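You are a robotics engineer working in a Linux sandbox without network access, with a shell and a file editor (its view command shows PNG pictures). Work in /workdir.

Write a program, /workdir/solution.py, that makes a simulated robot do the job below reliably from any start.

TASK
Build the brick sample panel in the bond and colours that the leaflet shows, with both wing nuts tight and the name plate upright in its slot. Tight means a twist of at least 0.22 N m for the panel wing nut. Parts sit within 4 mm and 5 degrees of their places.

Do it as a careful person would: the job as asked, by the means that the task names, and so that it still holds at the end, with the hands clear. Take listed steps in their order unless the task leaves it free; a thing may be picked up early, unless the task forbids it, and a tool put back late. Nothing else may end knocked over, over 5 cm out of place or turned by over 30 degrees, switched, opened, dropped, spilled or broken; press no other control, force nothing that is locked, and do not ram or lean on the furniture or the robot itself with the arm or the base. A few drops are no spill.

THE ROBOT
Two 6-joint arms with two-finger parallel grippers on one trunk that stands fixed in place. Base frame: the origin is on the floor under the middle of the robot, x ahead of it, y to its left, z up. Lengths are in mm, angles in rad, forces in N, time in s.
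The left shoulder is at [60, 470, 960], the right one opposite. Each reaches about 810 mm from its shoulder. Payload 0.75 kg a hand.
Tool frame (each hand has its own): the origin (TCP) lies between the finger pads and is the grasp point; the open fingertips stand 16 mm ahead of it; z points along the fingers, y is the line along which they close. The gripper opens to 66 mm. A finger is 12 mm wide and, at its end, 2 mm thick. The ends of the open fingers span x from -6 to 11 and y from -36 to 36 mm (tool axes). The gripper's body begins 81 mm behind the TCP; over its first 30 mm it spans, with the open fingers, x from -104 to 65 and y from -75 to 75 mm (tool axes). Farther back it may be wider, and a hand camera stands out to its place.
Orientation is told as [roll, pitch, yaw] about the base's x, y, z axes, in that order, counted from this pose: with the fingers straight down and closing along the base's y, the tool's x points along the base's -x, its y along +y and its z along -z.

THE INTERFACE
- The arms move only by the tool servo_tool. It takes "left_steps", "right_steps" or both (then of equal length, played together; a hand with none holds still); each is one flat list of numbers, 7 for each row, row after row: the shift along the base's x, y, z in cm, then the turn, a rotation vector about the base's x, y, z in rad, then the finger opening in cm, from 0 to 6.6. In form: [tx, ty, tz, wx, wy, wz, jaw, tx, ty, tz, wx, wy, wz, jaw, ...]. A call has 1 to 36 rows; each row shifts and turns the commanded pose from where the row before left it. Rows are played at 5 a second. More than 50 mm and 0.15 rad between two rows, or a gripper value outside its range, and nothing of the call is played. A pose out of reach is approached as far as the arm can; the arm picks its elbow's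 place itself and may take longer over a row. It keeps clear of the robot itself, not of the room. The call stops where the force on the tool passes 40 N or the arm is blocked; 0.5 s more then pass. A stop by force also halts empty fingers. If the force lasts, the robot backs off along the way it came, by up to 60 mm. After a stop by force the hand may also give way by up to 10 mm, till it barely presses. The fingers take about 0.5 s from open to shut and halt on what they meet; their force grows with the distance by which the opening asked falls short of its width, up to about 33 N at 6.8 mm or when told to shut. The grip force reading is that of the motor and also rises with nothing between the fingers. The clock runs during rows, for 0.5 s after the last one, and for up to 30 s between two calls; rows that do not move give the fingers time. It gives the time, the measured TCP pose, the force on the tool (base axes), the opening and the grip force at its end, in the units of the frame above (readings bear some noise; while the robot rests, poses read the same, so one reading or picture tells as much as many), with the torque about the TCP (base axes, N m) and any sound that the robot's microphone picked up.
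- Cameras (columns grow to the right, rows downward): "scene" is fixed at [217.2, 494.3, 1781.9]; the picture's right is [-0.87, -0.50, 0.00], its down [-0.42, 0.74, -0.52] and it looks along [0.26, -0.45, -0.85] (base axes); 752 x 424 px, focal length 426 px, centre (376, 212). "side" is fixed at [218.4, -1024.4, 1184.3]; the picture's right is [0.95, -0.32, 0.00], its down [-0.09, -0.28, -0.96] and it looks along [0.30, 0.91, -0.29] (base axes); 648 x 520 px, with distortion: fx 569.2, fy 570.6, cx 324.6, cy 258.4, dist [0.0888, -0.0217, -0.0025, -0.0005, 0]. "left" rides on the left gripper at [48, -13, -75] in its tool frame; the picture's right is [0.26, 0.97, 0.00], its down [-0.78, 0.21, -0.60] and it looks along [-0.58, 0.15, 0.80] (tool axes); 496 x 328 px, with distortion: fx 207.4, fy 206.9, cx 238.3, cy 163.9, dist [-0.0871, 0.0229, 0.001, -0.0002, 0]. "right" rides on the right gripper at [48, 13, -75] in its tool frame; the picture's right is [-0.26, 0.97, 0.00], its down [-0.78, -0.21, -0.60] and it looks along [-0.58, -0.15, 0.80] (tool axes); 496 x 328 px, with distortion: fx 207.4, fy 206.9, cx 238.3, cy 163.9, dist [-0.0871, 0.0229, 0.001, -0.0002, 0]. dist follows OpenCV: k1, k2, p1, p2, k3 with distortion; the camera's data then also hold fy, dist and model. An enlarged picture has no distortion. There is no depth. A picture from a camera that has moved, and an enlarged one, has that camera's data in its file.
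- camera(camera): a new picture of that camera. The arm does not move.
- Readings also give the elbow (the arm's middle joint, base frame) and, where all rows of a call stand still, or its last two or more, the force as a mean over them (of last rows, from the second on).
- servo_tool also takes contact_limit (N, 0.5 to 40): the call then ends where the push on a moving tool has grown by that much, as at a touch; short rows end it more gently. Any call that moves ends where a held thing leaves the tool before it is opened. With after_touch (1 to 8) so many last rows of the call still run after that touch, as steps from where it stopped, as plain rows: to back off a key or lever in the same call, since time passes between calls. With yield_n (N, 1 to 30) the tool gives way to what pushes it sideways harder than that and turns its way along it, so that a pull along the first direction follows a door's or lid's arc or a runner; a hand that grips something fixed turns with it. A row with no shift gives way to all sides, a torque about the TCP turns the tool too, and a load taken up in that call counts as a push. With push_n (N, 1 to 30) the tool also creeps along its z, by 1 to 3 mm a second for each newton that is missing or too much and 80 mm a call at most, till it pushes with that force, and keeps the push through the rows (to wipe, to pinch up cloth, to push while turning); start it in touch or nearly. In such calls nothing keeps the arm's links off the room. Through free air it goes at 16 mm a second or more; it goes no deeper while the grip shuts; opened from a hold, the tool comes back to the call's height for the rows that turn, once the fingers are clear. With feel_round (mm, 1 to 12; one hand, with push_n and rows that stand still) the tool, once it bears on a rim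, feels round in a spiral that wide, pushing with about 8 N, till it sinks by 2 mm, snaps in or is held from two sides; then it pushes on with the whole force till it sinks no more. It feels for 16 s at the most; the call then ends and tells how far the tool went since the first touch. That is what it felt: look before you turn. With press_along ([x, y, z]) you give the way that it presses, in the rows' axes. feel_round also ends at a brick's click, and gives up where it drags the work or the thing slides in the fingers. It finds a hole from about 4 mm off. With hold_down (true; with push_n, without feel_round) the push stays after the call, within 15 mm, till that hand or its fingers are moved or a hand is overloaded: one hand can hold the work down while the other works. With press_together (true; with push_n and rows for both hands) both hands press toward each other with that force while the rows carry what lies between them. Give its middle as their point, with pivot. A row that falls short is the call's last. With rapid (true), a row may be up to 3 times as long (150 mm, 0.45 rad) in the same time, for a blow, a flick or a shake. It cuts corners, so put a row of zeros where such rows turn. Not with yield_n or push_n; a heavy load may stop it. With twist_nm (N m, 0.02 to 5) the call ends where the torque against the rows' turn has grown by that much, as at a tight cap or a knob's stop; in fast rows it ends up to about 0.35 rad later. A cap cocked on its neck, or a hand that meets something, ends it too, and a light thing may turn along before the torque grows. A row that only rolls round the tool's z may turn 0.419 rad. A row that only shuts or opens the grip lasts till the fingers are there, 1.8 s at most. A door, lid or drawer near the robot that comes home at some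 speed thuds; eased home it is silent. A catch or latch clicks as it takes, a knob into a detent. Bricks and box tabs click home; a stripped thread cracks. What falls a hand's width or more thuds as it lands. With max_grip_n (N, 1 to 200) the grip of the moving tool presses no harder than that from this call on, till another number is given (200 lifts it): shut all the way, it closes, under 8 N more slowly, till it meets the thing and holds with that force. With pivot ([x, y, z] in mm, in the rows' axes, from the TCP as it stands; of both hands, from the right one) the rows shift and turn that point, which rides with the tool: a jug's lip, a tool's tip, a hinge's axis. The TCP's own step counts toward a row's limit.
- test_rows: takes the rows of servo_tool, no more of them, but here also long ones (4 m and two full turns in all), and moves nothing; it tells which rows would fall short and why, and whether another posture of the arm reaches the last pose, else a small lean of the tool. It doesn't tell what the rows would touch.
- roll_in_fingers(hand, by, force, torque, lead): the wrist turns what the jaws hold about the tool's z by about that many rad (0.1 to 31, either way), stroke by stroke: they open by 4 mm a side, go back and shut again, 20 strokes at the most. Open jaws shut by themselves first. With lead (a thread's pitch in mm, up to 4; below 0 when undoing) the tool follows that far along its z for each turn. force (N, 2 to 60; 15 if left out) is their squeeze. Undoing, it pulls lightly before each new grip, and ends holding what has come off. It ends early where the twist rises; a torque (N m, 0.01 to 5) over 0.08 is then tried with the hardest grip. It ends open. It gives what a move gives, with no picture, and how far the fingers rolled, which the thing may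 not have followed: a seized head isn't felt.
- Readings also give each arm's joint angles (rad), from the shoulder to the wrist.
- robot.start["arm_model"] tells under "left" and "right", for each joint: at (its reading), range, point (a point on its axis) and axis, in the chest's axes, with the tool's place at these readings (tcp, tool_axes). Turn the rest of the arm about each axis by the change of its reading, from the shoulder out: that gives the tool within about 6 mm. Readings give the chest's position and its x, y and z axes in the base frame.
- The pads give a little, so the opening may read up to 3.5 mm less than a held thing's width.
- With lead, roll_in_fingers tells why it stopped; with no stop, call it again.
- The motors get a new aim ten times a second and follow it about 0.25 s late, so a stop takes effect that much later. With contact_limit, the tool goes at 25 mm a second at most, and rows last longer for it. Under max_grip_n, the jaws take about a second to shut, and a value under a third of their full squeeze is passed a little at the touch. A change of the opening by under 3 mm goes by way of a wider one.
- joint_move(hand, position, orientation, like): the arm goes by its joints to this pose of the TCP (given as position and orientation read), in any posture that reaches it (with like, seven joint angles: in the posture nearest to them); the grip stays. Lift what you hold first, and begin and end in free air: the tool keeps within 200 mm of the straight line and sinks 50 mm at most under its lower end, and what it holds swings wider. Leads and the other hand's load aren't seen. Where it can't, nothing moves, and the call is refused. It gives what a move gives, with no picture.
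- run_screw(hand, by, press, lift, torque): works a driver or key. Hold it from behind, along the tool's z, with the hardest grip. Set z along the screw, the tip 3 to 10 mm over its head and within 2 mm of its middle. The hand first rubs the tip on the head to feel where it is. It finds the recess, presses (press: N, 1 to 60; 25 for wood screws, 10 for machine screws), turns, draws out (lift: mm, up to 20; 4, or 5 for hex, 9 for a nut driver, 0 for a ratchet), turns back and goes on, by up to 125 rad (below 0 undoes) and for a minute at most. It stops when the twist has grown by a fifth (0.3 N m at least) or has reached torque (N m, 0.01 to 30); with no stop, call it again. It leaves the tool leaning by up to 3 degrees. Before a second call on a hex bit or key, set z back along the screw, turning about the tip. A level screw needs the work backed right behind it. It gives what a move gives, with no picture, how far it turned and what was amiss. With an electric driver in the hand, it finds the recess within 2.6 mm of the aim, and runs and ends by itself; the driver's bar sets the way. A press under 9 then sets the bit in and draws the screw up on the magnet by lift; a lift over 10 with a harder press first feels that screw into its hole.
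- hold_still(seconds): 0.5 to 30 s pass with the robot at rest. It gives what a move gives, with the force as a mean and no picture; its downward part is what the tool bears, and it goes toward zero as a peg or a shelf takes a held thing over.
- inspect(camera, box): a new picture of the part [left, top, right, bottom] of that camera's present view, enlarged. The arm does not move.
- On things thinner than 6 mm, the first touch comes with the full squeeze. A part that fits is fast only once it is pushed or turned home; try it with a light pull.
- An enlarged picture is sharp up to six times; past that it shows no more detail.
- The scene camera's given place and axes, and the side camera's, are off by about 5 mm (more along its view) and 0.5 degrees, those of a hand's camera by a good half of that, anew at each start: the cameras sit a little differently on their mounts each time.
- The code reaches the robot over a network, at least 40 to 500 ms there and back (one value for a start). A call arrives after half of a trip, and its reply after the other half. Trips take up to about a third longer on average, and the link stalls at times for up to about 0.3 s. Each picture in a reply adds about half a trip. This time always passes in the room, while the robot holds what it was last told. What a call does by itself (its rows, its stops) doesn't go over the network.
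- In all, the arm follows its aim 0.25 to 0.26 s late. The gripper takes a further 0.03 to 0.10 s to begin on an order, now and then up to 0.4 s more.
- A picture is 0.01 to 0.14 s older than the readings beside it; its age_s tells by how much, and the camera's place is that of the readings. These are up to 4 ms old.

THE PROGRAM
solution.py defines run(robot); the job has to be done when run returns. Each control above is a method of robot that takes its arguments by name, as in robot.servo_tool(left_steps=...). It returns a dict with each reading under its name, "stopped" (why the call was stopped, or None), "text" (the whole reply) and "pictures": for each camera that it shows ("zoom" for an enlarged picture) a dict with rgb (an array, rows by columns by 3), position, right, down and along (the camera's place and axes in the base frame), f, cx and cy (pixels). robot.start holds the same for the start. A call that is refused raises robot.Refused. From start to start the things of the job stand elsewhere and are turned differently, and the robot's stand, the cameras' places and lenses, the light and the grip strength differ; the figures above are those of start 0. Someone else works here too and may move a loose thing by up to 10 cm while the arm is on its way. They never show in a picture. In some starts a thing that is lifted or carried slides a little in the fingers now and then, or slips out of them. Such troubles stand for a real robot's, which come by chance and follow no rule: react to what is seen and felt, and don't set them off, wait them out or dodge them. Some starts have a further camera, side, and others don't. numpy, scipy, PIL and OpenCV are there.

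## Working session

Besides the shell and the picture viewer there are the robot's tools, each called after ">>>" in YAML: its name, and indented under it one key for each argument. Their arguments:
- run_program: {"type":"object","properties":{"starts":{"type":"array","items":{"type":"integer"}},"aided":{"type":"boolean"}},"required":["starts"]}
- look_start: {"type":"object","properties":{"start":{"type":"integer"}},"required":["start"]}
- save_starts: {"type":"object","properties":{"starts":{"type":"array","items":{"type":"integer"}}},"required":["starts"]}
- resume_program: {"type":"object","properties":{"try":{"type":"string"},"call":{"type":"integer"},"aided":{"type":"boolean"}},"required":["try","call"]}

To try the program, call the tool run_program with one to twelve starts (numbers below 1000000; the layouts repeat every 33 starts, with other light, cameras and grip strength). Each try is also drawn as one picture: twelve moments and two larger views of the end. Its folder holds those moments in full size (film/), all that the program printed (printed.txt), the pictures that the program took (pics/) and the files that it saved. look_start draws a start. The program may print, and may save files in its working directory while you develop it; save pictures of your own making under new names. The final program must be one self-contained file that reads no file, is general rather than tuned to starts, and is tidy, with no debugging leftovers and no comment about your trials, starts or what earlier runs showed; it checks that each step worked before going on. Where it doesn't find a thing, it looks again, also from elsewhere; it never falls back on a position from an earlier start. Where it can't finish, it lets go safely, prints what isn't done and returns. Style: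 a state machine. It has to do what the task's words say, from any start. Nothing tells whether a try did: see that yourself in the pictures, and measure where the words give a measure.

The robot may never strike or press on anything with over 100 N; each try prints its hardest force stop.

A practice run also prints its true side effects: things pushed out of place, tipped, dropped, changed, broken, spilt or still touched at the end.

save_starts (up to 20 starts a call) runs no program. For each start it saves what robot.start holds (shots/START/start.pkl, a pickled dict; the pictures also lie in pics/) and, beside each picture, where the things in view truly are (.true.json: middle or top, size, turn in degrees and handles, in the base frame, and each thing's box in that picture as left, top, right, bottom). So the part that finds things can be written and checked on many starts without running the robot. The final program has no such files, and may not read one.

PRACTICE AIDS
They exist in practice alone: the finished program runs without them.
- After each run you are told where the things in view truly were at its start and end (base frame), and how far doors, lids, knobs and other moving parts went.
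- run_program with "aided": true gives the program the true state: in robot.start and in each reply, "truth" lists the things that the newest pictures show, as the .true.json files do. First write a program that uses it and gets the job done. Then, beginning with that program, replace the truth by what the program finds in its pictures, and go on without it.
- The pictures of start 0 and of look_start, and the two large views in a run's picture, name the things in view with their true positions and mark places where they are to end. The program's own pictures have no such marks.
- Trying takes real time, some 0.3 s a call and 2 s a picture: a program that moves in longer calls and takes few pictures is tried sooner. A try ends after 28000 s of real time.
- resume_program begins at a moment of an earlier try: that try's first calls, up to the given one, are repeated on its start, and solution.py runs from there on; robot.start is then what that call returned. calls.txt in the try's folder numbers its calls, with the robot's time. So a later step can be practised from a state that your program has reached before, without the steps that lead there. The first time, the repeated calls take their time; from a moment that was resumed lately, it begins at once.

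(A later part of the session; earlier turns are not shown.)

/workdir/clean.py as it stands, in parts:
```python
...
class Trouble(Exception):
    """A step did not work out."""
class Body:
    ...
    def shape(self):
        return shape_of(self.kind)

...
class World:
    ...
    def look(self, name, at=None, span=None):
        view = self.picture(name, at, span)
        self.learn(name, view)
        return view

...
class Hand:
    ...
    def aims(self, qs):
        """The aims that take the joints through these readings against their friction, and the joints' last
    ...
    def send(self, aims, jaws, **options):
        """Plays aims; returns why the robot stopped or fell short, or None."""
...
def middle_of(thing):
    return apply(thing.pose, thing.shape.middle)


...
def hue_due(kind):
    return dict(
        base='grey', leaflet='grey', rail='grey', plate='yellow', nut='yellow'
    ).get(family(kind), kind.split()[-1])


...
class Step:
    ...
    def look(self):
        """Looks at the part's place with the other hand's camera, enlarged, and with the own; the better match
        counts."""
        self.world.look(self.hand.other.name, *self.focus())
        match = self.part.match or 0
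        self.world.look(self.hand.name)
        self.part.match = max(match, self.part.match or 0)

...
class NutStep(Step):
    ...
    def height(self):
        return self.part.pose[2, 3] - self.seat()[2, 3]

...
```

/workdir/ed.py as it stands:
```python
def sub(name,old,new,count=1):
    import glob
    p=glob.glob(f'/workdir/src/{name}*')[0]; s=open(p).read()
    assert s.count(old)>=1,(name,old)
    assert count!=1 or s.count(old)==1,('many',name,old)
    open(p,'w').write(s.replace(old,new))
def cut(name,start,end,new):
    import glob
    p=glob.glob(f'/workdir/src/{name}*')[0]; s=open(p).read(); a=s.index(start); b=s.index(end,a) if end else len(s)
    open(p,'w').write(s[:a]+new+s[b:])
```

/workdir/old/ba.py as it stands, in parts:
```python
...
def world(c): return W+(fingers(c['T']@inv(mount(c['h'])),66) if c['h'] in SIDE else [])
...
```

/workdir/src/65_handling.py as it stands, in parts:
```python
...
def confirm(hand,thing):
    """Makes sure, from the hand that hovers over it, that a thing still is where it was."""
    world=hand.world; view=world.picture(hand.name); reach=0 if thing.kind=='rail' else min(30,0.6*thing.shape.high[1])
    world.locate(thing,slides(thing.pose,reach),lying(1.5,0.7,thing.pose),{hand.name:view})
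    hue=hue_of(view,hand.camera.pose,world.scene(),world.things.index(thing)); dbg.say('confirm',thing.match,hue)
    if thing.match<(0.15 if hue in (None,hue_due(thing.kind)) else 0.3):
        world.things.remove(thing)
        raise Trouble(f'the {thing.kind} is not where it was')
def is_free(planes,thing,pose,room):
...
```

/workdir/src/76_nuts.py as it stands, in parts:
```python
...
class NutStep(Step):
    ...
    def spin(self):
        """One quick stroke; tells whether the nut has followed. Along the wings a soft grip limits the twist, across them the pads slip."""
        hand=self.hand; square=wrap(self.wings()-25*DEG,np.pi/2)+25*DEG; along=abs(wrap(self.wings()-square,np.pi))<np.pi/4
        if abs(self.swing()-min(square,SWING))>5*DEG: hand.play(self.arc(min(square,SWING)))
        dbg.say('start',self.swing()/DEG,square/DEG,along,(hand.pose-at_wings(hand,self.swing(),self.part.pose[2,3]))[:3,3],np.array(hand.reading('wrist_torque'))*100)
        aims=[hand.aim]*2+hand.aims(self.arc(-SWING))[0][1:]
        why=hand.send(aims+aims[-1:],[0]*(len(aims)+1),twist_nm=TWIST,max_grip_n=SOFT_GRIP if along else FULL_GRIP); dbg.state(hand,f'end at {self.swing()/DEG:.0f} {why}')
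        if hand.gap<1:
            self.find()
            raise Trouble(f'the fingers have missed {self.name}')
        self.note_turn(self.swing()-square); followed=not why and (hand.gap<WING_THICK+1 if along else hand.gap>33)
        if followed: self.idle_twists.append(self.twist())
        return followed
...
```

View /workdir/v/a.png

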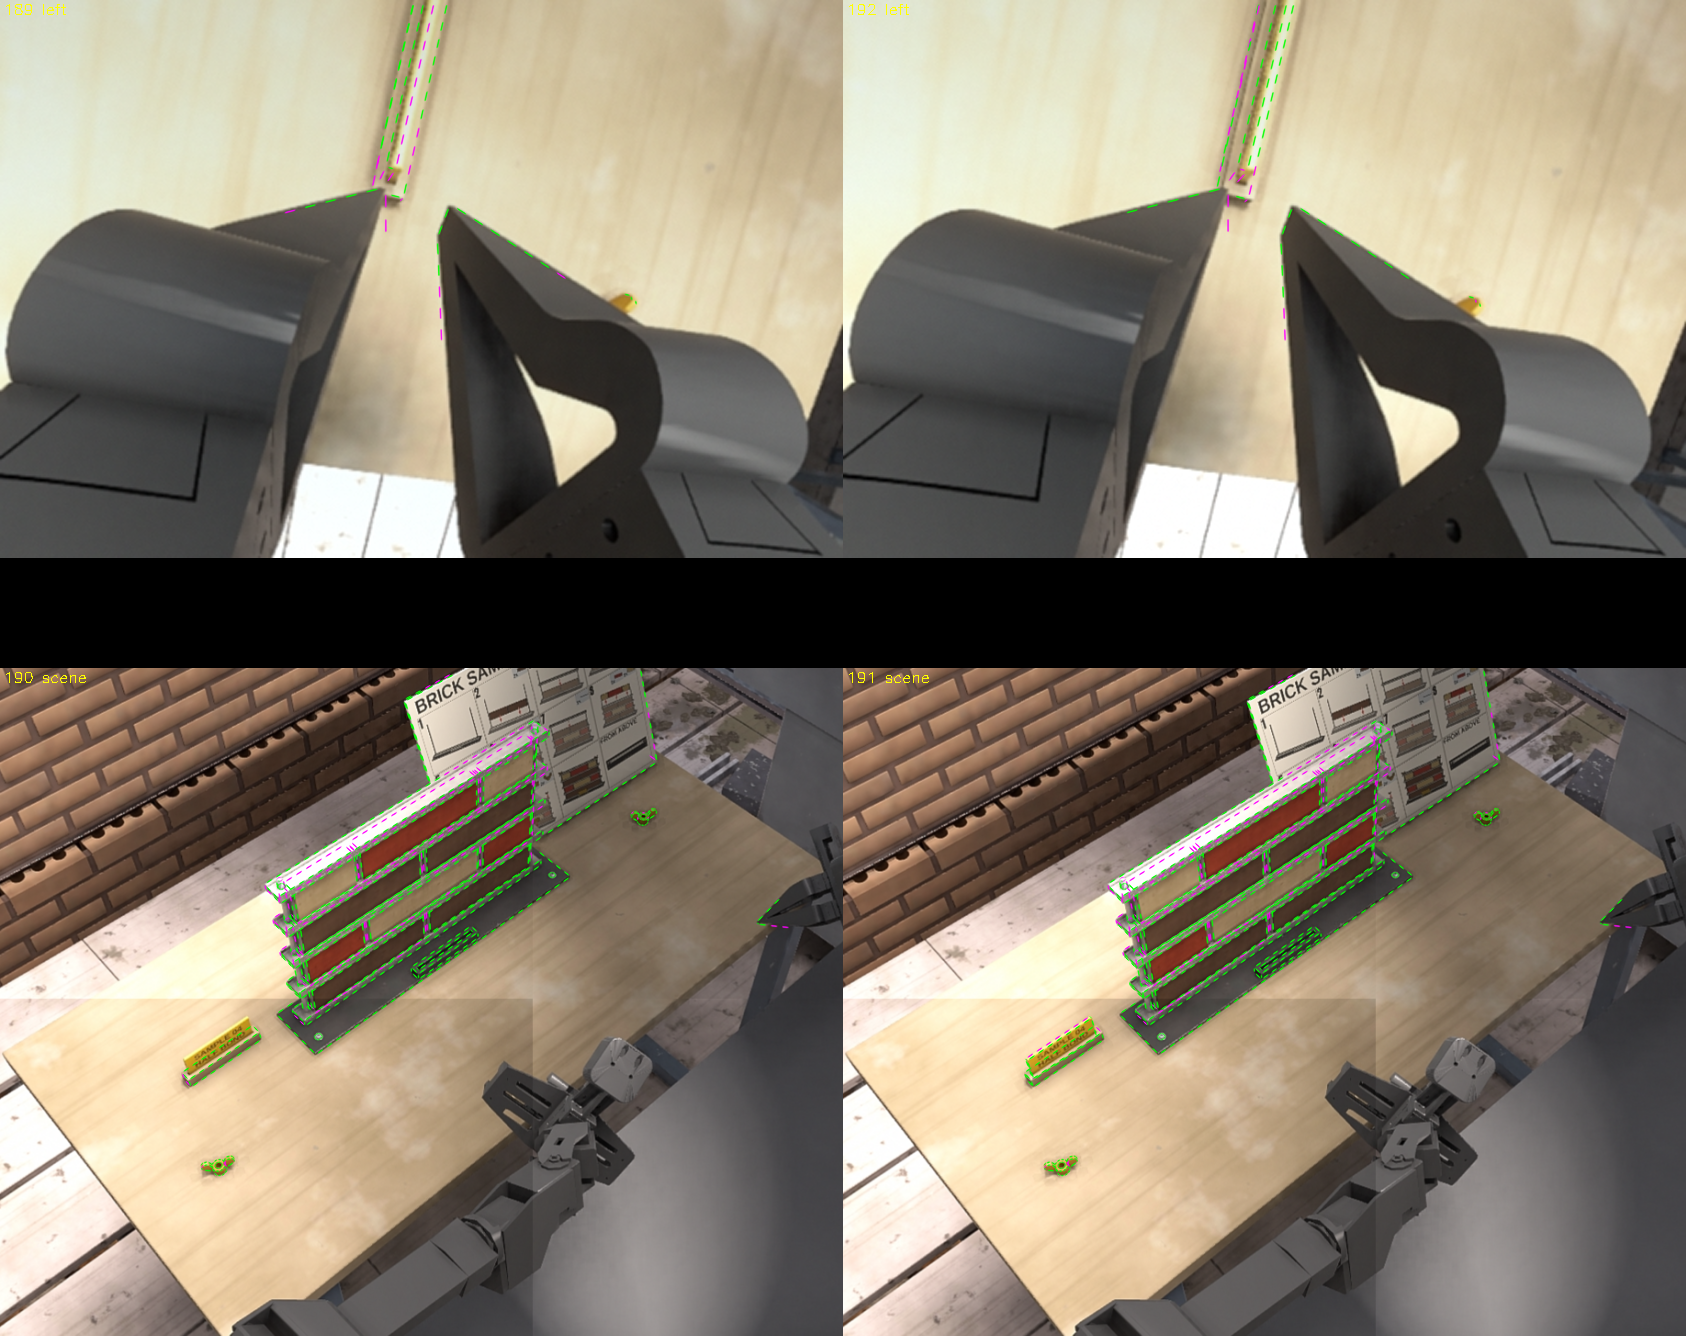

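```bash
cd /workdir; for d in runs/*; do n=$(wc -l < $d/calls.txt); t=$(tail -1 $d/calls.txt | cut -d' ' -f2); echo "$d $n calls $t s; picks $(grep -c ' pick ' $d/log.txt 2>/dev/null); $(cat $d/log.txt $d/printed.txt 2>/dev/null | grep -oE 'left the tool|thud|left the fingers|is not where it was' | sort | uniq -c | tr '\n' ' ')"; done
```

```text
runs/002_start1  calls  s; picks ; 
runs/003_start0 9 calls 1.5 s; picks ; 
runs/005_start0 46 calls 34.8 s; picks ; 
runs/006_start0 27 calls 24.4 s; picks 0; 
runs/006_start2 27 calls 28.0 s; picks 0; 
runs/007_start0 86 calls 96.1 s; picks 0; 
runs/008_start0 25 calls 28.6 s; picks 0; 
runs/009_start2 20 calls 34.9 s; picks 0; 
runs/010_start2 86 calls 91.8 s; picks 0; 
runs/011_start2 54 calls 59.8 s; picks 0; 
runs/012_start2 62 calls 105.2 s; picks 0; 
runs/013_start2 76 calls 119.4 s; picks 0; 
runs/014_start2 92 calls 144.4 s; picks 0; 
runs/015_start2 111 calls 152.9 s; picks 0; 
runs/016_start0 60 calls 78.1 s; picks 0; 
runs/017_start0 64 calls 84.1 s; picks 0; 
runs/018_start0 75 calls 106.8 s; picks 0; 
runs/019_start0 41 calls 54.7 s; picks 0; 
runs/020_start0 39 calls 52.9 s; picks 0; 
runs/021_start0 27 calls 42.7 s; picks 0; 
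runs/022_start0 34 calls 48.7 s; picks 0; 
runs/023_start0 68 calls 79.7 s; picks 0; 
runs/024_start0 76 calls 85.3 s; picks 0; 
runs/025_start0 51 calls 70.0 s; picks 0; 
runs/026_start2 2 calls 3.7 s; picks 0; 
runs/027_start0 65 calls 88.9 s; picks 0; 
runs/028_start0 94 calls 127.2 s; picks 0; 
runs/029_start0 103 calls 135.3 s; picks 0; 
runs/030_start0 158 calls 217.7 s; picks 0; 
runs/031_start0 134 calls 178.5 s; picks 0; 
runs/032_start0 149 calls 194.2 s; picks 0; 
runs/033_start0 136 calls 181.9 s; picks 0; 
runs/034_start0 291 calls 328.0 s; picks 0; 
runs/035_start2 129 calls 219.9 s; picks 0; 
runs/036_start2 140 calls 232.6 s; picks 0; 
runs/037_start0 154 calls 225.1 s; picks 6; 
runs/038_start0 156 calls 226.1 s; picks 1; 
runs/039_start0 263 calls 374.5 s; picks 4; 
runs/040_start0 34 calls 39.5 s; picks 0; 
runs/041_start0 294 calls 423.6 s; picks 0; 
runs/042_start1 80 calls 108.8 s; picks 2; 
runs/042_start11 77 calls 104.3 s; picks 2; 
runs/042_start12 68 calls 117.3 s; picks 2; 
runs/042_start14 75 calls 100.8 s; picks 2; 
runs/042_start17 78 calls 111.9 s; picks 2; 
runs/042_start4 70 calls 92.9 s; picks 2; 
runs/042_start5 74 calls 115.3 s; picks 2; 
runs/042_start6 72 calls 122.8 s; picks 2; 
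runs/042_start8 74 calls 95.6 s; picks 2; 
runs/042_start9 74 calls 102.8 s; picks 2; 
runs/043_start14 53 calls 65.2 s; picks 1; 
runs/044_start34 27 calls 87.4 s; picks 1; 
runs/045_start34 135 calls 179.7 s; picks 3; 
runs/046_start34 163 calls 256.2 s; picks 3; 
runs/047_start34 66 calls 96.5 s; picks 2; 
runs/048_start38 627 calls 1069.0 s; picks 18;       3 left the fingers       1 left the tool       2 thud 
runs/049_start37 139 calls 370.4 s; picks 3; 
runs/050_start20 634 calls 1122.2 s; picks 22;       3 left the fingers       3 left the tool       1 thud 
runs/051_start21 913 calls 1799.7 s; picks 20; 
runs/052_start22 816 calls 1893.9 s; picks 22;       3 is not where it was bash: runs/002_start1/calls.txt: No such file or directory
tail: cannot open 'runs/002_start1/calls.txt' for reading: No such file or directory
```

```bash
cd /workdir; grep -nE -B12 -A6 "left the fingers" runs/050*/log.txt | grep -v '^[0-9]*-  ' | cut -c1-200 | head -80
```

```text
212-#181 356s miss [1.4 -0.6 1.7]
213-#182 357s shut left [696.1 257.0 802.2] q [0.17 1.14 0.64 0.59 0.98 -1.66] F [11.6 -1.4 0.8] M [-0.03 0.11 -0.08] gap 19.8 32.9
214-#183 359s TROUBLE h
224:    if has_lost(hand): raise Trouble(f'the {thing.kind} has left the fingers')
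226:lib.Trouble: the half red has left the fingers
227-
228-#184 359s snap 62 scene trouble
229-#184 359s STATE recover the half red slip 3 of course 2
230-#184 359s STATE survey the half red slip 3 of course 2
231-#185 361s TEXT ['stopped in row 1 (left hand): the held thing left the tool; the commanded pose is now the measured one']
232-#186 362s TROUBLE          ~~~~~^^
```

```bash
cd /workdir; grep -nE -B7 -A3 "left the fingers'|left the tool|thud" runs/048*/log.txt | grep -v '^[0-9]*-  ' | cut -c1-200 | head -70; echo; grep -nE -B4 -A2 "left the tool|thud" runs/050*/log.txt | grep -v '^[0-9]*-  ' | cut -c1-200 | tail -30; sed -n 205,213p runs/050*/log.txt | cut -c1-200
```

```text
381-#328 503s TEXT ['stopped in row 3 (left hand): the force on the tool passed its limit at 53 N (the readings are from after the stop); the commanded pose is now the measured one']
382-#330 505s TEXT ['stopped in row 3 (left hand): the force on the tool passed its limit at 53 N (the readings are from after the stop); the commanded pose is now the measured one']
383-#332 508s TEXT ['stopped in row 3 (left hand): the force on the tool passed its limit at 41 N (the readings are from after the stop); the commanded pose is now the measured one']
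384-#334 510s TEXT ['stopped in row 3 (left hand): the force on the tool passed its limit at 40 N (the readings are from after the stop); the commanded pose is now the measured one']
385-#336 513s TEXT ['stopped in row 5 (left hand): the force on the tool passed its limit at 50 N (the readings are from after the stop); the commanded pose is now the measured one']
386-#338 516s TEXT ['stopped in row 4 (left hand): the force on the tool passed its limit at 43 N (the readings are from after the stop); the commanded pose is now the measured one']
387-#339 516s miss [19.4 -8.9 70.0]
388:#340 518s TEXT ['heard: thud']
389-#340 518s shut left [549.1 20.8 825.6] q [0.61 1.06 0.73 0.55 0.98 1.88] F [2.1 -1.9 1.3] M [0.11 -0.06 -0.07] gap 0.0 19.0
390-#340 518s TROUBLE hand,[0,25,50,70]))
--
442-#370 568s located rail [7.3]
443-#370 568s confirm 0.73 grey
444-#370 568s seen rail est [527.2 -21.8 747.1] yaw -2.4 tilt 0.1 | true [528 -23 746] -3.0 0
445-#372 570s look 130 left q0.54 n200 x0.6 hand[0.2 0.0 -0.0][0.0 -0.1 -0.0]
446-#377 576s TEXT ['stopped in row 3 (left hand): the force on the tool passed its limit at 42 N (the readings are from after the stop); the commanded pose is now the measured one']
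447-#379 578s miss [4.6 0.4 10.3]
448-#380 579s shut left [534.6 29.1 766.9] q [0.61 1.15 0.73 0.56 0.99 1.94] F [-20.6 15.6 15.5] M [-0.52 -2.79 2.19] gap 26.4 28.2
449:#381 580s TEXT ['stopped in row 3 (left hand): the held thing left the tool; the commanded pose is now the measured one']
450-#382 581s TROUBLE dir/src/80_job.py", line 36, in fetch
460:    if has_lost(hand): raise Trouble(f'the {thing.kind} has left the fingers')
462-lib.Trouble: the rail has left the fingers
463-
--
555-#490 750s  half buff est [615.0 147.8 973.0] yaw -0.6 tilt 14.8 | true [617 144 973] -1.0 15
556-#491 751s landed [-6.0 -4.3 -50.8 50.7 2.1 1.2] 4 13.4
557-#492 751s snap 165 right 
558-#492 751s  half buff est [615.0 147.5 974.1] yaw -0.6 tilt 14.6 | true [617 144 973] -1.0 14
559-#493 753s landed [-5.9 -3.4 -50.4 51.1 1.7 0.6] 4 14.6
560-#494 753s snap 166 right 
561-#494 753s  half buff est [615.0 147.9 973.6] yaw -1.0 tilt 15.5 | true [618 144 973] -2.0 15
562:#495 756s TEXT ['heard: thud']
563-#497 759s STATE check the half buff slip 1 of course 4
564-#498 759s look 167 right q0.29 n190 x2.5 hand[-0.1 0.2 1.1][0.1 -0.1 0.1]
565-#499 759s look 168 left q0.48 n311 x2.5 hand[-1.2 -0.6 0.2][0.0 0.2 -0.2]

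227-
228-#184 359s snap 62 scene trouble
229-#184 359s STATE recover the half red slip 3 of course 2
230-#184 359s STATE survey the half red slip 3 of course 2
231:#185 361s TEXT ['stopped in row 1 (left hand): the held thing left the tool; the commanded pose is now the measured one']
232-#186 362s TROUBLE          ~~~~~^^
--
245:lib.Trouble: stopped in row 1 (left hand): the held thing left the tool; the commanded pose is now the measured one
246-
247-#187 362s snap 63 scene trouble
--
387-#339 635s again full brown est [601.7 44.6 918.4] yaw 1.1 tilt 17.6
388-#340 639s landed [-18.6 -20.6 -102.4 100.6 3.4 0.2] 4 11
389-#341 642s landed [-18.6 -16.8 -101.9 101.1 2.0 1.5] 4 10
390-#342 644s landed [-20.2 -17.3 -102.6 100.4 1.8 0.7] 4 9
391:#345 650s TEXT ['heard: thud']
392-#345 650s STATE check the full brown slip 1 of course 3
393-#346 650s look 113 right q0.42 n228 x1.9 hand[0.0 -0.1 -0.1][0.0 0.0 -0.0]
#174 330s skew [-28.2 18.4 8.0 -0.2] 1 -1.94
#174 330s pick half red left [698.0 261.8 739.7] z [0.3 -0.4 -0.8] skew 20.11
#176 348s look 60 left q0.54 n174 x0.8 hand[0.5 0.2 0.8][-0.1 -0.1 0.1]
#176 348s located half red [7.2]
#176 348s confirm 0.72 red
#176 348s seen half red est [697.9 261.6 768.2] yaw -9.2 tilt 0.0
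#178 350s look 61 left q0.57 n177 x1.1 hand[0.1 0.5 -0.3][0.0 -0.0 0.1]
#181 356s miss [1.4 -0.6 1.7]
#182 357s shut left [696.1 257.0 802.2] q [0.17 1.14 0.64 0.59 0.98 -1.66] F [11.6 -1.4 0.8] M [-0.03 0.11 -0.08] gap 19.8 32.9
```

```bash
cd /workdir; python3 - <<'E'
from ed import *
sub('65','''    if thing.match<(0.15 if hue in (None,hue_due(thing.kind)) else 0.3):
        world.things.remove(thing)
        raise Trouble(f'the {thing.kind} is not where it was')''','''    if thing.match>(0.15 if hue in (None,hue_due(thing.kind)) else 0.3): return
    world.look('scene',middle_of(thing),2*thing.shape.high[1]+80); dbg.say('second look',thing.match)
    if (thing.match or 0)<0.4:
        world.things.remove(thing)
        raise Trouble(f'the {thing.kind} is not where it was')''')
sub('76','''        why=hand.send(aims+aims[-1:],[0]*(len(aims)+1),twist_nm=TWIST,''','''        most=TWIST if along or self.height()>1.2 else TWIST/2
        why=hand.send(aims+aims[-1:],[0]*(len(aims)+1),twist_nm=most,''')
sub('76','''(hand.gap<WING_THICK+1 if along''','''(hand.gap<WING_THICK-0.15 if along''')
E
for r in 048 049 050 051 052; do echo $r; grep -hE "end at" runs/$r*/log.txt | grep -oE "gap [0-9.]+" | awk '$2<10{print $2}' | sort -n | uniq -c | tr '\n' ';'; echo; done; grep -hE "end at" runs/0[34]*/log.txt | grep -oE "gap [0-9.]+" | awk '$2<10{print $2}' | sort -n | uniq -c | tr '\n' ';'
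```

```text
048

049
      2 2.6;      1 2.7;      2 2.8;      5 2.9;      1 3.0;      2 3.1;
050

051
      1 2.9;      2 3.0;      7 3.2;      6 3.3;      5 3.4;      2 3.5;      1 3.8;      1 3.9;
052
      1 2.7;      4 2.9;      4 3.0;      6 3.1;      3 3.2;      4 3.3;      3 3.4;      1 4.0;
      2 2.6;      1 2.7;      2 2.8;      5 2.9;      1 3.0;      2 3.1;
```

>>> run_program:
  starts: [23]

```text
start 23: the program ran to its end; ended at 1535 s after 885 calls; force stops 0; side effects: none; picture: runs/053_start23/film.png
truly, at the start (base frame, mm): brick slip middle [355.0, 361.0, 768.0], turned -80.0 degrees; brick slip middle [411.0, -379.0, 768.0], turned -98.0 degrees; joint rail middle [349.0, 15.0, 746.0], turned -91.0 degrees; half brick slip middle [530.0, 319.0, 768.0], turned -88.0 degrees; brick slip middle [341.0, -358.0, 768.0], turned -98.0 degrees; half brick slip middle [603.0, 330.0, 768.0], turned -80.0 degrees; joint rail middle [413.0, -11.0, 746.0], turned -92.0 degrees; brick slip middle [486.0, 384.0, 768.0], turned -92.0 degrees; brick slip middle [480.0, -389.0, 768.0], turned -91.0 degrees; joint rail middle [470.0, -2.0, 746.0], turned -90.0 degrees; half brick slip middle [533.0, -305.0, 768.0], turned -79.0 degrees; brick slip middle [415.0, 393.0, 768.0], turned -91.0 degrees; half brick slip middle [610.0, -370.0, 768.0], turned -89.0 degrees; joint rail middle [527.0, -14.0, 746.0], turned -92.0 degrees; name plate middle [640.0, 325.0, 768.0], turned -90.0 degrees; panel wing nut middle [606.0, -469.0, 751.0], turned -66.0 degrees
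truly, at the end (base frame, mm): brick slip middle [620.0, 93.0, 782.0], turned -90.0 degrees; brick slip middle [620.0, -113.0, 908.0], turned -90.0 degrees; joint rail middle [620.0, -11.0, 814.0], turned -90.0 degrees; half brick slip middle [620.0, -164.0, 845.0], turned -90.0 degrees; brick slip middle [620.0, -9.0, 845.0], turned -90.0 degrees; half brick slip middle [620.0, 144.0, 845.0], turned -90.0 degrees; joint rail middle [620.0, -11.0, 877.0], turned -90.0 degrees; brick slip middle [620.0, 93.0, 908.0], turned -90.0 degrees; brick slip middle [620.0, -113.0, 782.0], turned -90.0 degrees; joint rail middle [620.0, -11.0, 940.0], turned -90.0 degrees; half brick slip middle [620.0, 144.0, 971.0], turned -89.0 degrees; brick slip middle [621.0, -10.0, 971.0], turned -90.0 degrees; half brick slip middle [620.0, -164.0, 971.0], turned -90.0 degrees; joint rail middle [621.0, -10.0, 1003.0], turned -90.0 degrees; name plate middle [573.0, -10.0, 768.0], turned -90.0 degrees; panel wing nut middle [620.0, 198.0, 1017.0], turned -129.0 degrees
Trouble: no nut is found
```

```bash
cd /workdir; ./ov 053 | cut -c1-170 | grep -v "STATE fetch\|MARK"; grep -E "holes|STATE fit the rail" runs/053*/log.txt | cut -c1-100; sed -n 1,37p runs/053*/log.txt | cut -c1-160
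```

```text
33:#14 64s missing {'nut': 1}
38:#14 64s pick full brown left [352.5 365.1 740.0] z [0.0 -0.2 -1.0] skew 0.0
56:#32 95s landed [-10.1 -9.2 -101.7 101.3 0.5 -0.4] 0 4 11
61:#37 100s rel [0.4 0.0 0.2] [-0.1 -0.6 0.1] 0.72
67:#37 100s pick full brown right [472.6 -384.1 740.0] z [0.0 0.2 -1.0] skew 0.0
87:#60 133s landed [-8.0 -9.0 -97.3 105.7 0.4 3.5] 0 4 11
88:#61 135s landed [-8.5 -9.9 -96.2 106.7 -0.7 3.0] 0 6 11.0
89:#62 136s landed [-8.5 -9.9 -96.8 106.2 -1.6 2.0] 0 6 12.2
90:#63 138s landed [-9.8 -11.5 -97.5 105.5 0.7 3.5] 0 6 13.4
91:#64 139s landed [-9.4 -10.4 -97.5 105.5 -0.9 1.9] 0 8 13.4
96:#69 144s rel [0.0 -0.1 0.4] [0.1 -0.6 0.1] 0.66
99:#69 144s STATE review the rail on course 1
101:#70 144s review 0.67 0.68
104:#70 144s pick rail left [347.6 17.0 740.0] z [0.0 -0.5 -0.9] skew 0.0
148:#128 223s rel [0.6 -0.1 0.3] [-0.2 -0.4 -0.0] 0.63
154:#128 223s pick half red left [603.0 331.2 740.0] z [0.0 0.0 -1.0] skew 0.0
172:#148 252s landed [-9.2 -8.4 -52.4 49.1 2.7 2.2] 0 4 11
173:#149 253s landed [-7.8 -7.9 -52.5 49.0 1.2 0.3] 0 6 11.0
174:#150 254s landed [-10.8 -10.5 -52.0 49.5 1.9 0.6] 0 6 12.2
179:#155 260s rel [0.4 -0.0 0.0] [0.0 -0.3 0.3] 0.77
185:#155 260s pick full buff right [338.4 -353.7 740.0] z [0.0 0.6 -0.8] skew 0.0
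203:#176 295s landed [-6.7 -4.3 -102.4 100.6 -0.3 1.1] 0 4 11
204:#177 297s landed [-8.3 -4.7 -102.6 100.4 0.6 2.2] 0 4 12.2
205:#178 298s landed [-10.0 -7.3 -102.6 100.4 -0.8 0.5] 0 4 13.4
206:#179 299s landed [-10.2 -8.5 -102.2 100.8 -1.0 1.0] 0 4 14.6
207:#180 301s landed [-10.4 -8.5 -101.9 101.1 0.1 2.0] 0 4 15.8
208:#181 302s landed [-10.6 -9.1 -102.2 100.8 -0.8 0.7] 0 4 17.0
213:#186 307s rel [0.0 -0.9 0.7] [-0.1 -0.1 0.3] 0.48
219:#186 307s pick half red left [529.4 321.1 740.1] z [0.0 0.0 -1.0] skew 0.0
232:#209 340s pick half red right [373.3 -0.3 740.0] z [0.0 0.0 -1.0] skew 0.0
252:#235 372s landed [-9.0 -9.6 -50.8 50.7 0.6 1.0] 0 4 11
257:#240 377s rel [-1.0 1.7 0.4] [0.0 1.6 0.2] 0.65
260:#240 377s STATE review the rail on course 2
262:#241 377s review 0.66 0.65 0.59
265:#241 377s pick rail left [412.7 -8.6 740.2] z [0.0 -0.5 -0.9] skew 0.0
305:#294 443s rel [0.1 -0.2 1.3] [0.1 -0.6 -0.1] 0.56
311:#294 443s pick full brown left [486.4 385.2 739.9] z [0.0 -0.5 -0.9] skew 0.0
329:#314 474s landed [-11.5 -10.5 -102.4 100.6 2.1 0.3] 0 4 11
334:#319 479s rel [0.5 0.1 0.6] [-0.1 -0.4 0.2] 0.7
340:#319 479s pick full brown right [409.6 -378.0 739.8] z [0.0 0.3 -0.9] skew 0.0
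360:#341 510s landed [-11.9 -13.5 -101.9 101.1 0.4 1.0] 0 4 11
363:#347 516s landed [-7.3 -7.8 -102.0 101.0 -1.3 -0.4] 2.97 4 11
364:#348 517s landed [-9.4 -9.2 -100.8 102.2 -0.7 0.4] 2.97 4 12.2
369:#353 522s rel [-0.9 1.1 0.1] [0.1 1.4 -0.0] 0.6
372:#353 522s STATE review the rail on course 3
374:#354 522s review 0.56 0.42
377:#354 522s pick rail left [469.1 -0.7 740.3] z [0.0 -0.5 -0.9] skew 0.0
417:#410 590s rel [0.0 -0.6 0.7] [-0.1 -0.8 -0.0] 0.59
423:#410 590s pick half buff right [531.7 -303.6 739.8] z [0.0 0.0 -1.0] skew 0.0
436:#433 624s pick half buff left [402.7 -0.3 740.0] z [0.0 -0.5 -0.9] skew 0.0
454:#456 654s landed [-10.6 -10.0 -50.8 50.7 -0.4 -1.2] 0 4 11
459:#461 659s rel [0.3 0.3 0.9] [0.0 -1.2 0.2] 0.62
465:#461 659s pick full red left [414.3 394.5 739.5] z [0.0 0.0 -1.0] skew 0.0
478:#483 692s pick full red right [403.8 0.4 740.0] z [0.0 0.8 -0.6] skew 0.0
496:#502 717s landed [-9.7 -9.5 -102.8 100.2 0.3 0.5] 0 4 11
501:#507 723s rel [1.0 -1.3 0.9] [0.1 -1.1 -0.0] 0.69
507:#507 723s pick half buff right [609.4 -367.6 739.6] z [0.0 0.5 -0.9] skew 0.0
527:#531 756s landed [-10.0 -10.3 -50.4 51.1 -0.8 0.4] 0 4 11
532:#536 761s rel [-0.3 0.0 0.5] [-0.0 -0.3 0.2] 0.53
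535:#536 761s STATE review the rail on course 4
537:#537 761s review 0.34 0.71 0.57
543:#541 768s pick DRAW left 30 30.0
545:#545 771s RELOCATED 1 [71.3 88.1 87.3 55.8 11.0 -15.2 -9.2]
550:#545 771s pick rail left [502.9 -10.2 740.7] z [0.0 -0.5 -0.9] skew 0.0
587:#596 834s rel [0.4 -0.4 0.5] [-0.0 0.4 -0.0] 0.64
591:#596 834s pick plate left [640.1 326.2 745.2] z [0.0 -0.5 -0.9] skew 0.0
633:#643 894s rel [0.1 -0.8 -0.5] [-0.4 -0.1 -0.2] 0.58
637:#643 894s pick nut left [591.7 463.1 740.0] z [0.5 0.0 -0.9] skew 0.0
650:#659 920s pick nut right [405.5 -1.2 740.0] z [0.7 0.0 -0.7] skew 0.0
736:#744 1180s TEXT ['stopped in row 13 (right hand): the torque grew by the amount asked; the commanded pose is now the measured one']
761:#765 1212s TROUBLE ll last):
774:lib.Trouble: no nut is found
776:#765 1212s STATE recover the left wing nut
782:#769 1220s missing {}
785:#769 1220s pick nut right [606.1 -465.6 740.0] z [0.5 0.0 -0.9] skew 0.0
798:#786 1252s pick nut left [393.9 0.7 740.0] z [0.7 0.0 -0.7] skew 0.0
880:#871 1514s TEXT ['stopped in row 7 (left hand): the torque grew by the amount asked; the commanded pose is now the measured one']
882:#875 1518s RELOCATED 1 [-2.7 -0.5 -2.8 -2.4 -3.0 -3.3 -3.0 -2.7 -2.4 -3.3 -2.5 -2.6]
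889:#880 1523s RELOCATED 10 [-1.5 -2.5 -2.2 -2.8 -2.4 -2.5 -2.4 -1.5 -2.2 -0.6 2.8 -1.5]
897:#883 1531s STATE finish []
#96 177s STATE fit the rail on course 1
#103 189s holes [-2.4 3.7 27.3 -4.7 3.8 37.9]
#108 192s holes [2.8 -1.1 12.3 1.4 -0.9 23.0]
#113 197s holes [1.8 -0.1 2.5 -0.3 -0.0 1.7]
#115 202s holes [0.2 0.2 3.5 1.2 0.2 2.8]
#117 208s holes [-3.8 2.2 -10.9 -2.6 2.4 2.5]
#120 209s holes [-0.1 1.5 -27.7 -5.9 2.4 -0.2]
#123 215s holes [-0.9 -0.2 -19.5 0.6 -0.1 -13.0]
#267 410s STATE fit the rail on course 2
#273 420s holes [-1.2 3.4 28.3 -2.2 3.4 32.9]
#278 424s holes [0.9 0.7 8.1 0.7 0.9 20.1]
#283 428s holes [1.9 -1.3 -5.1 0.6 -1.0 11.5]
#286 430s holes [-0.7 -0.8 -10.0 0.4 -0.8 -3.4]
#289 436s holes [-0.3 -0.9 -19.1 0.5 -0.9 -15.8]
#384 559s STATE fit the rail on course 3
#389 568s holes [0.7 -3.0 30.0 -0.9 -3.0 35.7]
#394 572s holes [-1.3 1.3 7.8 -0.3 1.5 18.3]
#399 577s holes [-1.7 0.9 -3.8 -1.7 1.1 10.7]
#402 579s holes [0.3 -0.3 -25.1 -1.3 0.4 -1.3]
#405 584s holes [-0.7 0.5 -25.8 1.6 0.6 -15.7]
#573 808s STATE fit the rail on course 4
#578 817s holes [0.8 1.4 26.7 0.5 1.4 32.6]
#583 821s holes [0.1 -0.3 8.1 -1.0 -0.2 18.2]
#588 826s holes [-1.4 0.6 -9.4 -0.7 0.9 5.7]
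#591 828s holes [-0.6 0.8 -11.5 0.5 0.8 -6.8]
#0 0s STATE start the full brown slip 1 of course 1
#0 0s look 0 left q0.75 n32 x1.2 hand[0.0 0.0 0.0][0.0 0.0 0.0]
#1 1s look 1 right q0.74 n30 x1.8 hand[0.0 0.0 0.0][0.0 0.0 0.0]
#2 2s STATE survey the full brown slip 1 of course 1
#6 10s look 2 scene q0.00 n0 x0.0
#6 10s doubtful
#6 10s found base [619.3 -10.0 740.0] -0.31 78.54
#6 10s found leaflet [667.0 -316.6 740.0] 2.64 15.14
#6 10s found rail [468.8 -1.1 740.0] -0.11 43.3
#6 10s found rail [412.6 -9.1 740.0] -2.06 37.3
#6 10s found rail [526.8 -13.3 740.0] -2.67 49.49
#6 10s found rail [349.1 16.7 740.0] -1.5 29.1
#6 10s found full red [416.7 393.7 740.0] -1.54 31.47
#6 10s found full brown [357.0 362.5 740.0] 9.6 25.92
#6 10s found full brown [488.2 383.8 740.0] -2.03 26.87
#6 10s found full brown [478.0 -381.6 740.0] -1.33 9.25
#6 10s found full brown [408.3 -378.6 740.0] -8.23 9.05
#6 10s found full buff [339.0 -352.8 740.0] -8.43 5.48
#6 10s found half red [604.1 329.6 740.0] 9.97 13.77
#6 10s found half red [531.4 319.3 740.0] 1.46 11.95
#6 10s found half buff [530.0 -304.3 740.0] 10.5 4.42
#6 10s found half buff [607.5 -370.1 740.0] 0.92 2.56
#6 10s found plate [640.5 324.7 740.0] -0.43 8.52
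#6 10s found nut [593.4 461.5 740.0] 26.15 4.64
#6 10s look 3 scene q0.64 n1175 x1.4
#8 45s look 4 left q0.62 n308 x1.6 hand[-1.5 0.4 0.5][0.5 0.1 -0.6]
#8 45s doubtful
#10 51s look 5 left q0.60 n236 x1.4 hand[0.4 0.8 1.6][-0.2 0.0 0.1]
#10 51s doubtful
#12 61s look 6 right q0.36 n232 x2.3 hand[1.2 -0.1 -3.2][4.3 0.7 -2.9]
#14 64s look 7 right q0.61 n383 x3.8 hand[-6.4 -0.8 6.1][0.8 0.2 -0.1]
#14 64s doubtful
#14 64s missing {'nut': 1}
#14 64s STATE choose the full brown slip 1 of course 1
#14 64s STATE fetch the full brown slip 1 of course 1
#14 64s left lean 14.0
#14 64s right lean inf
```

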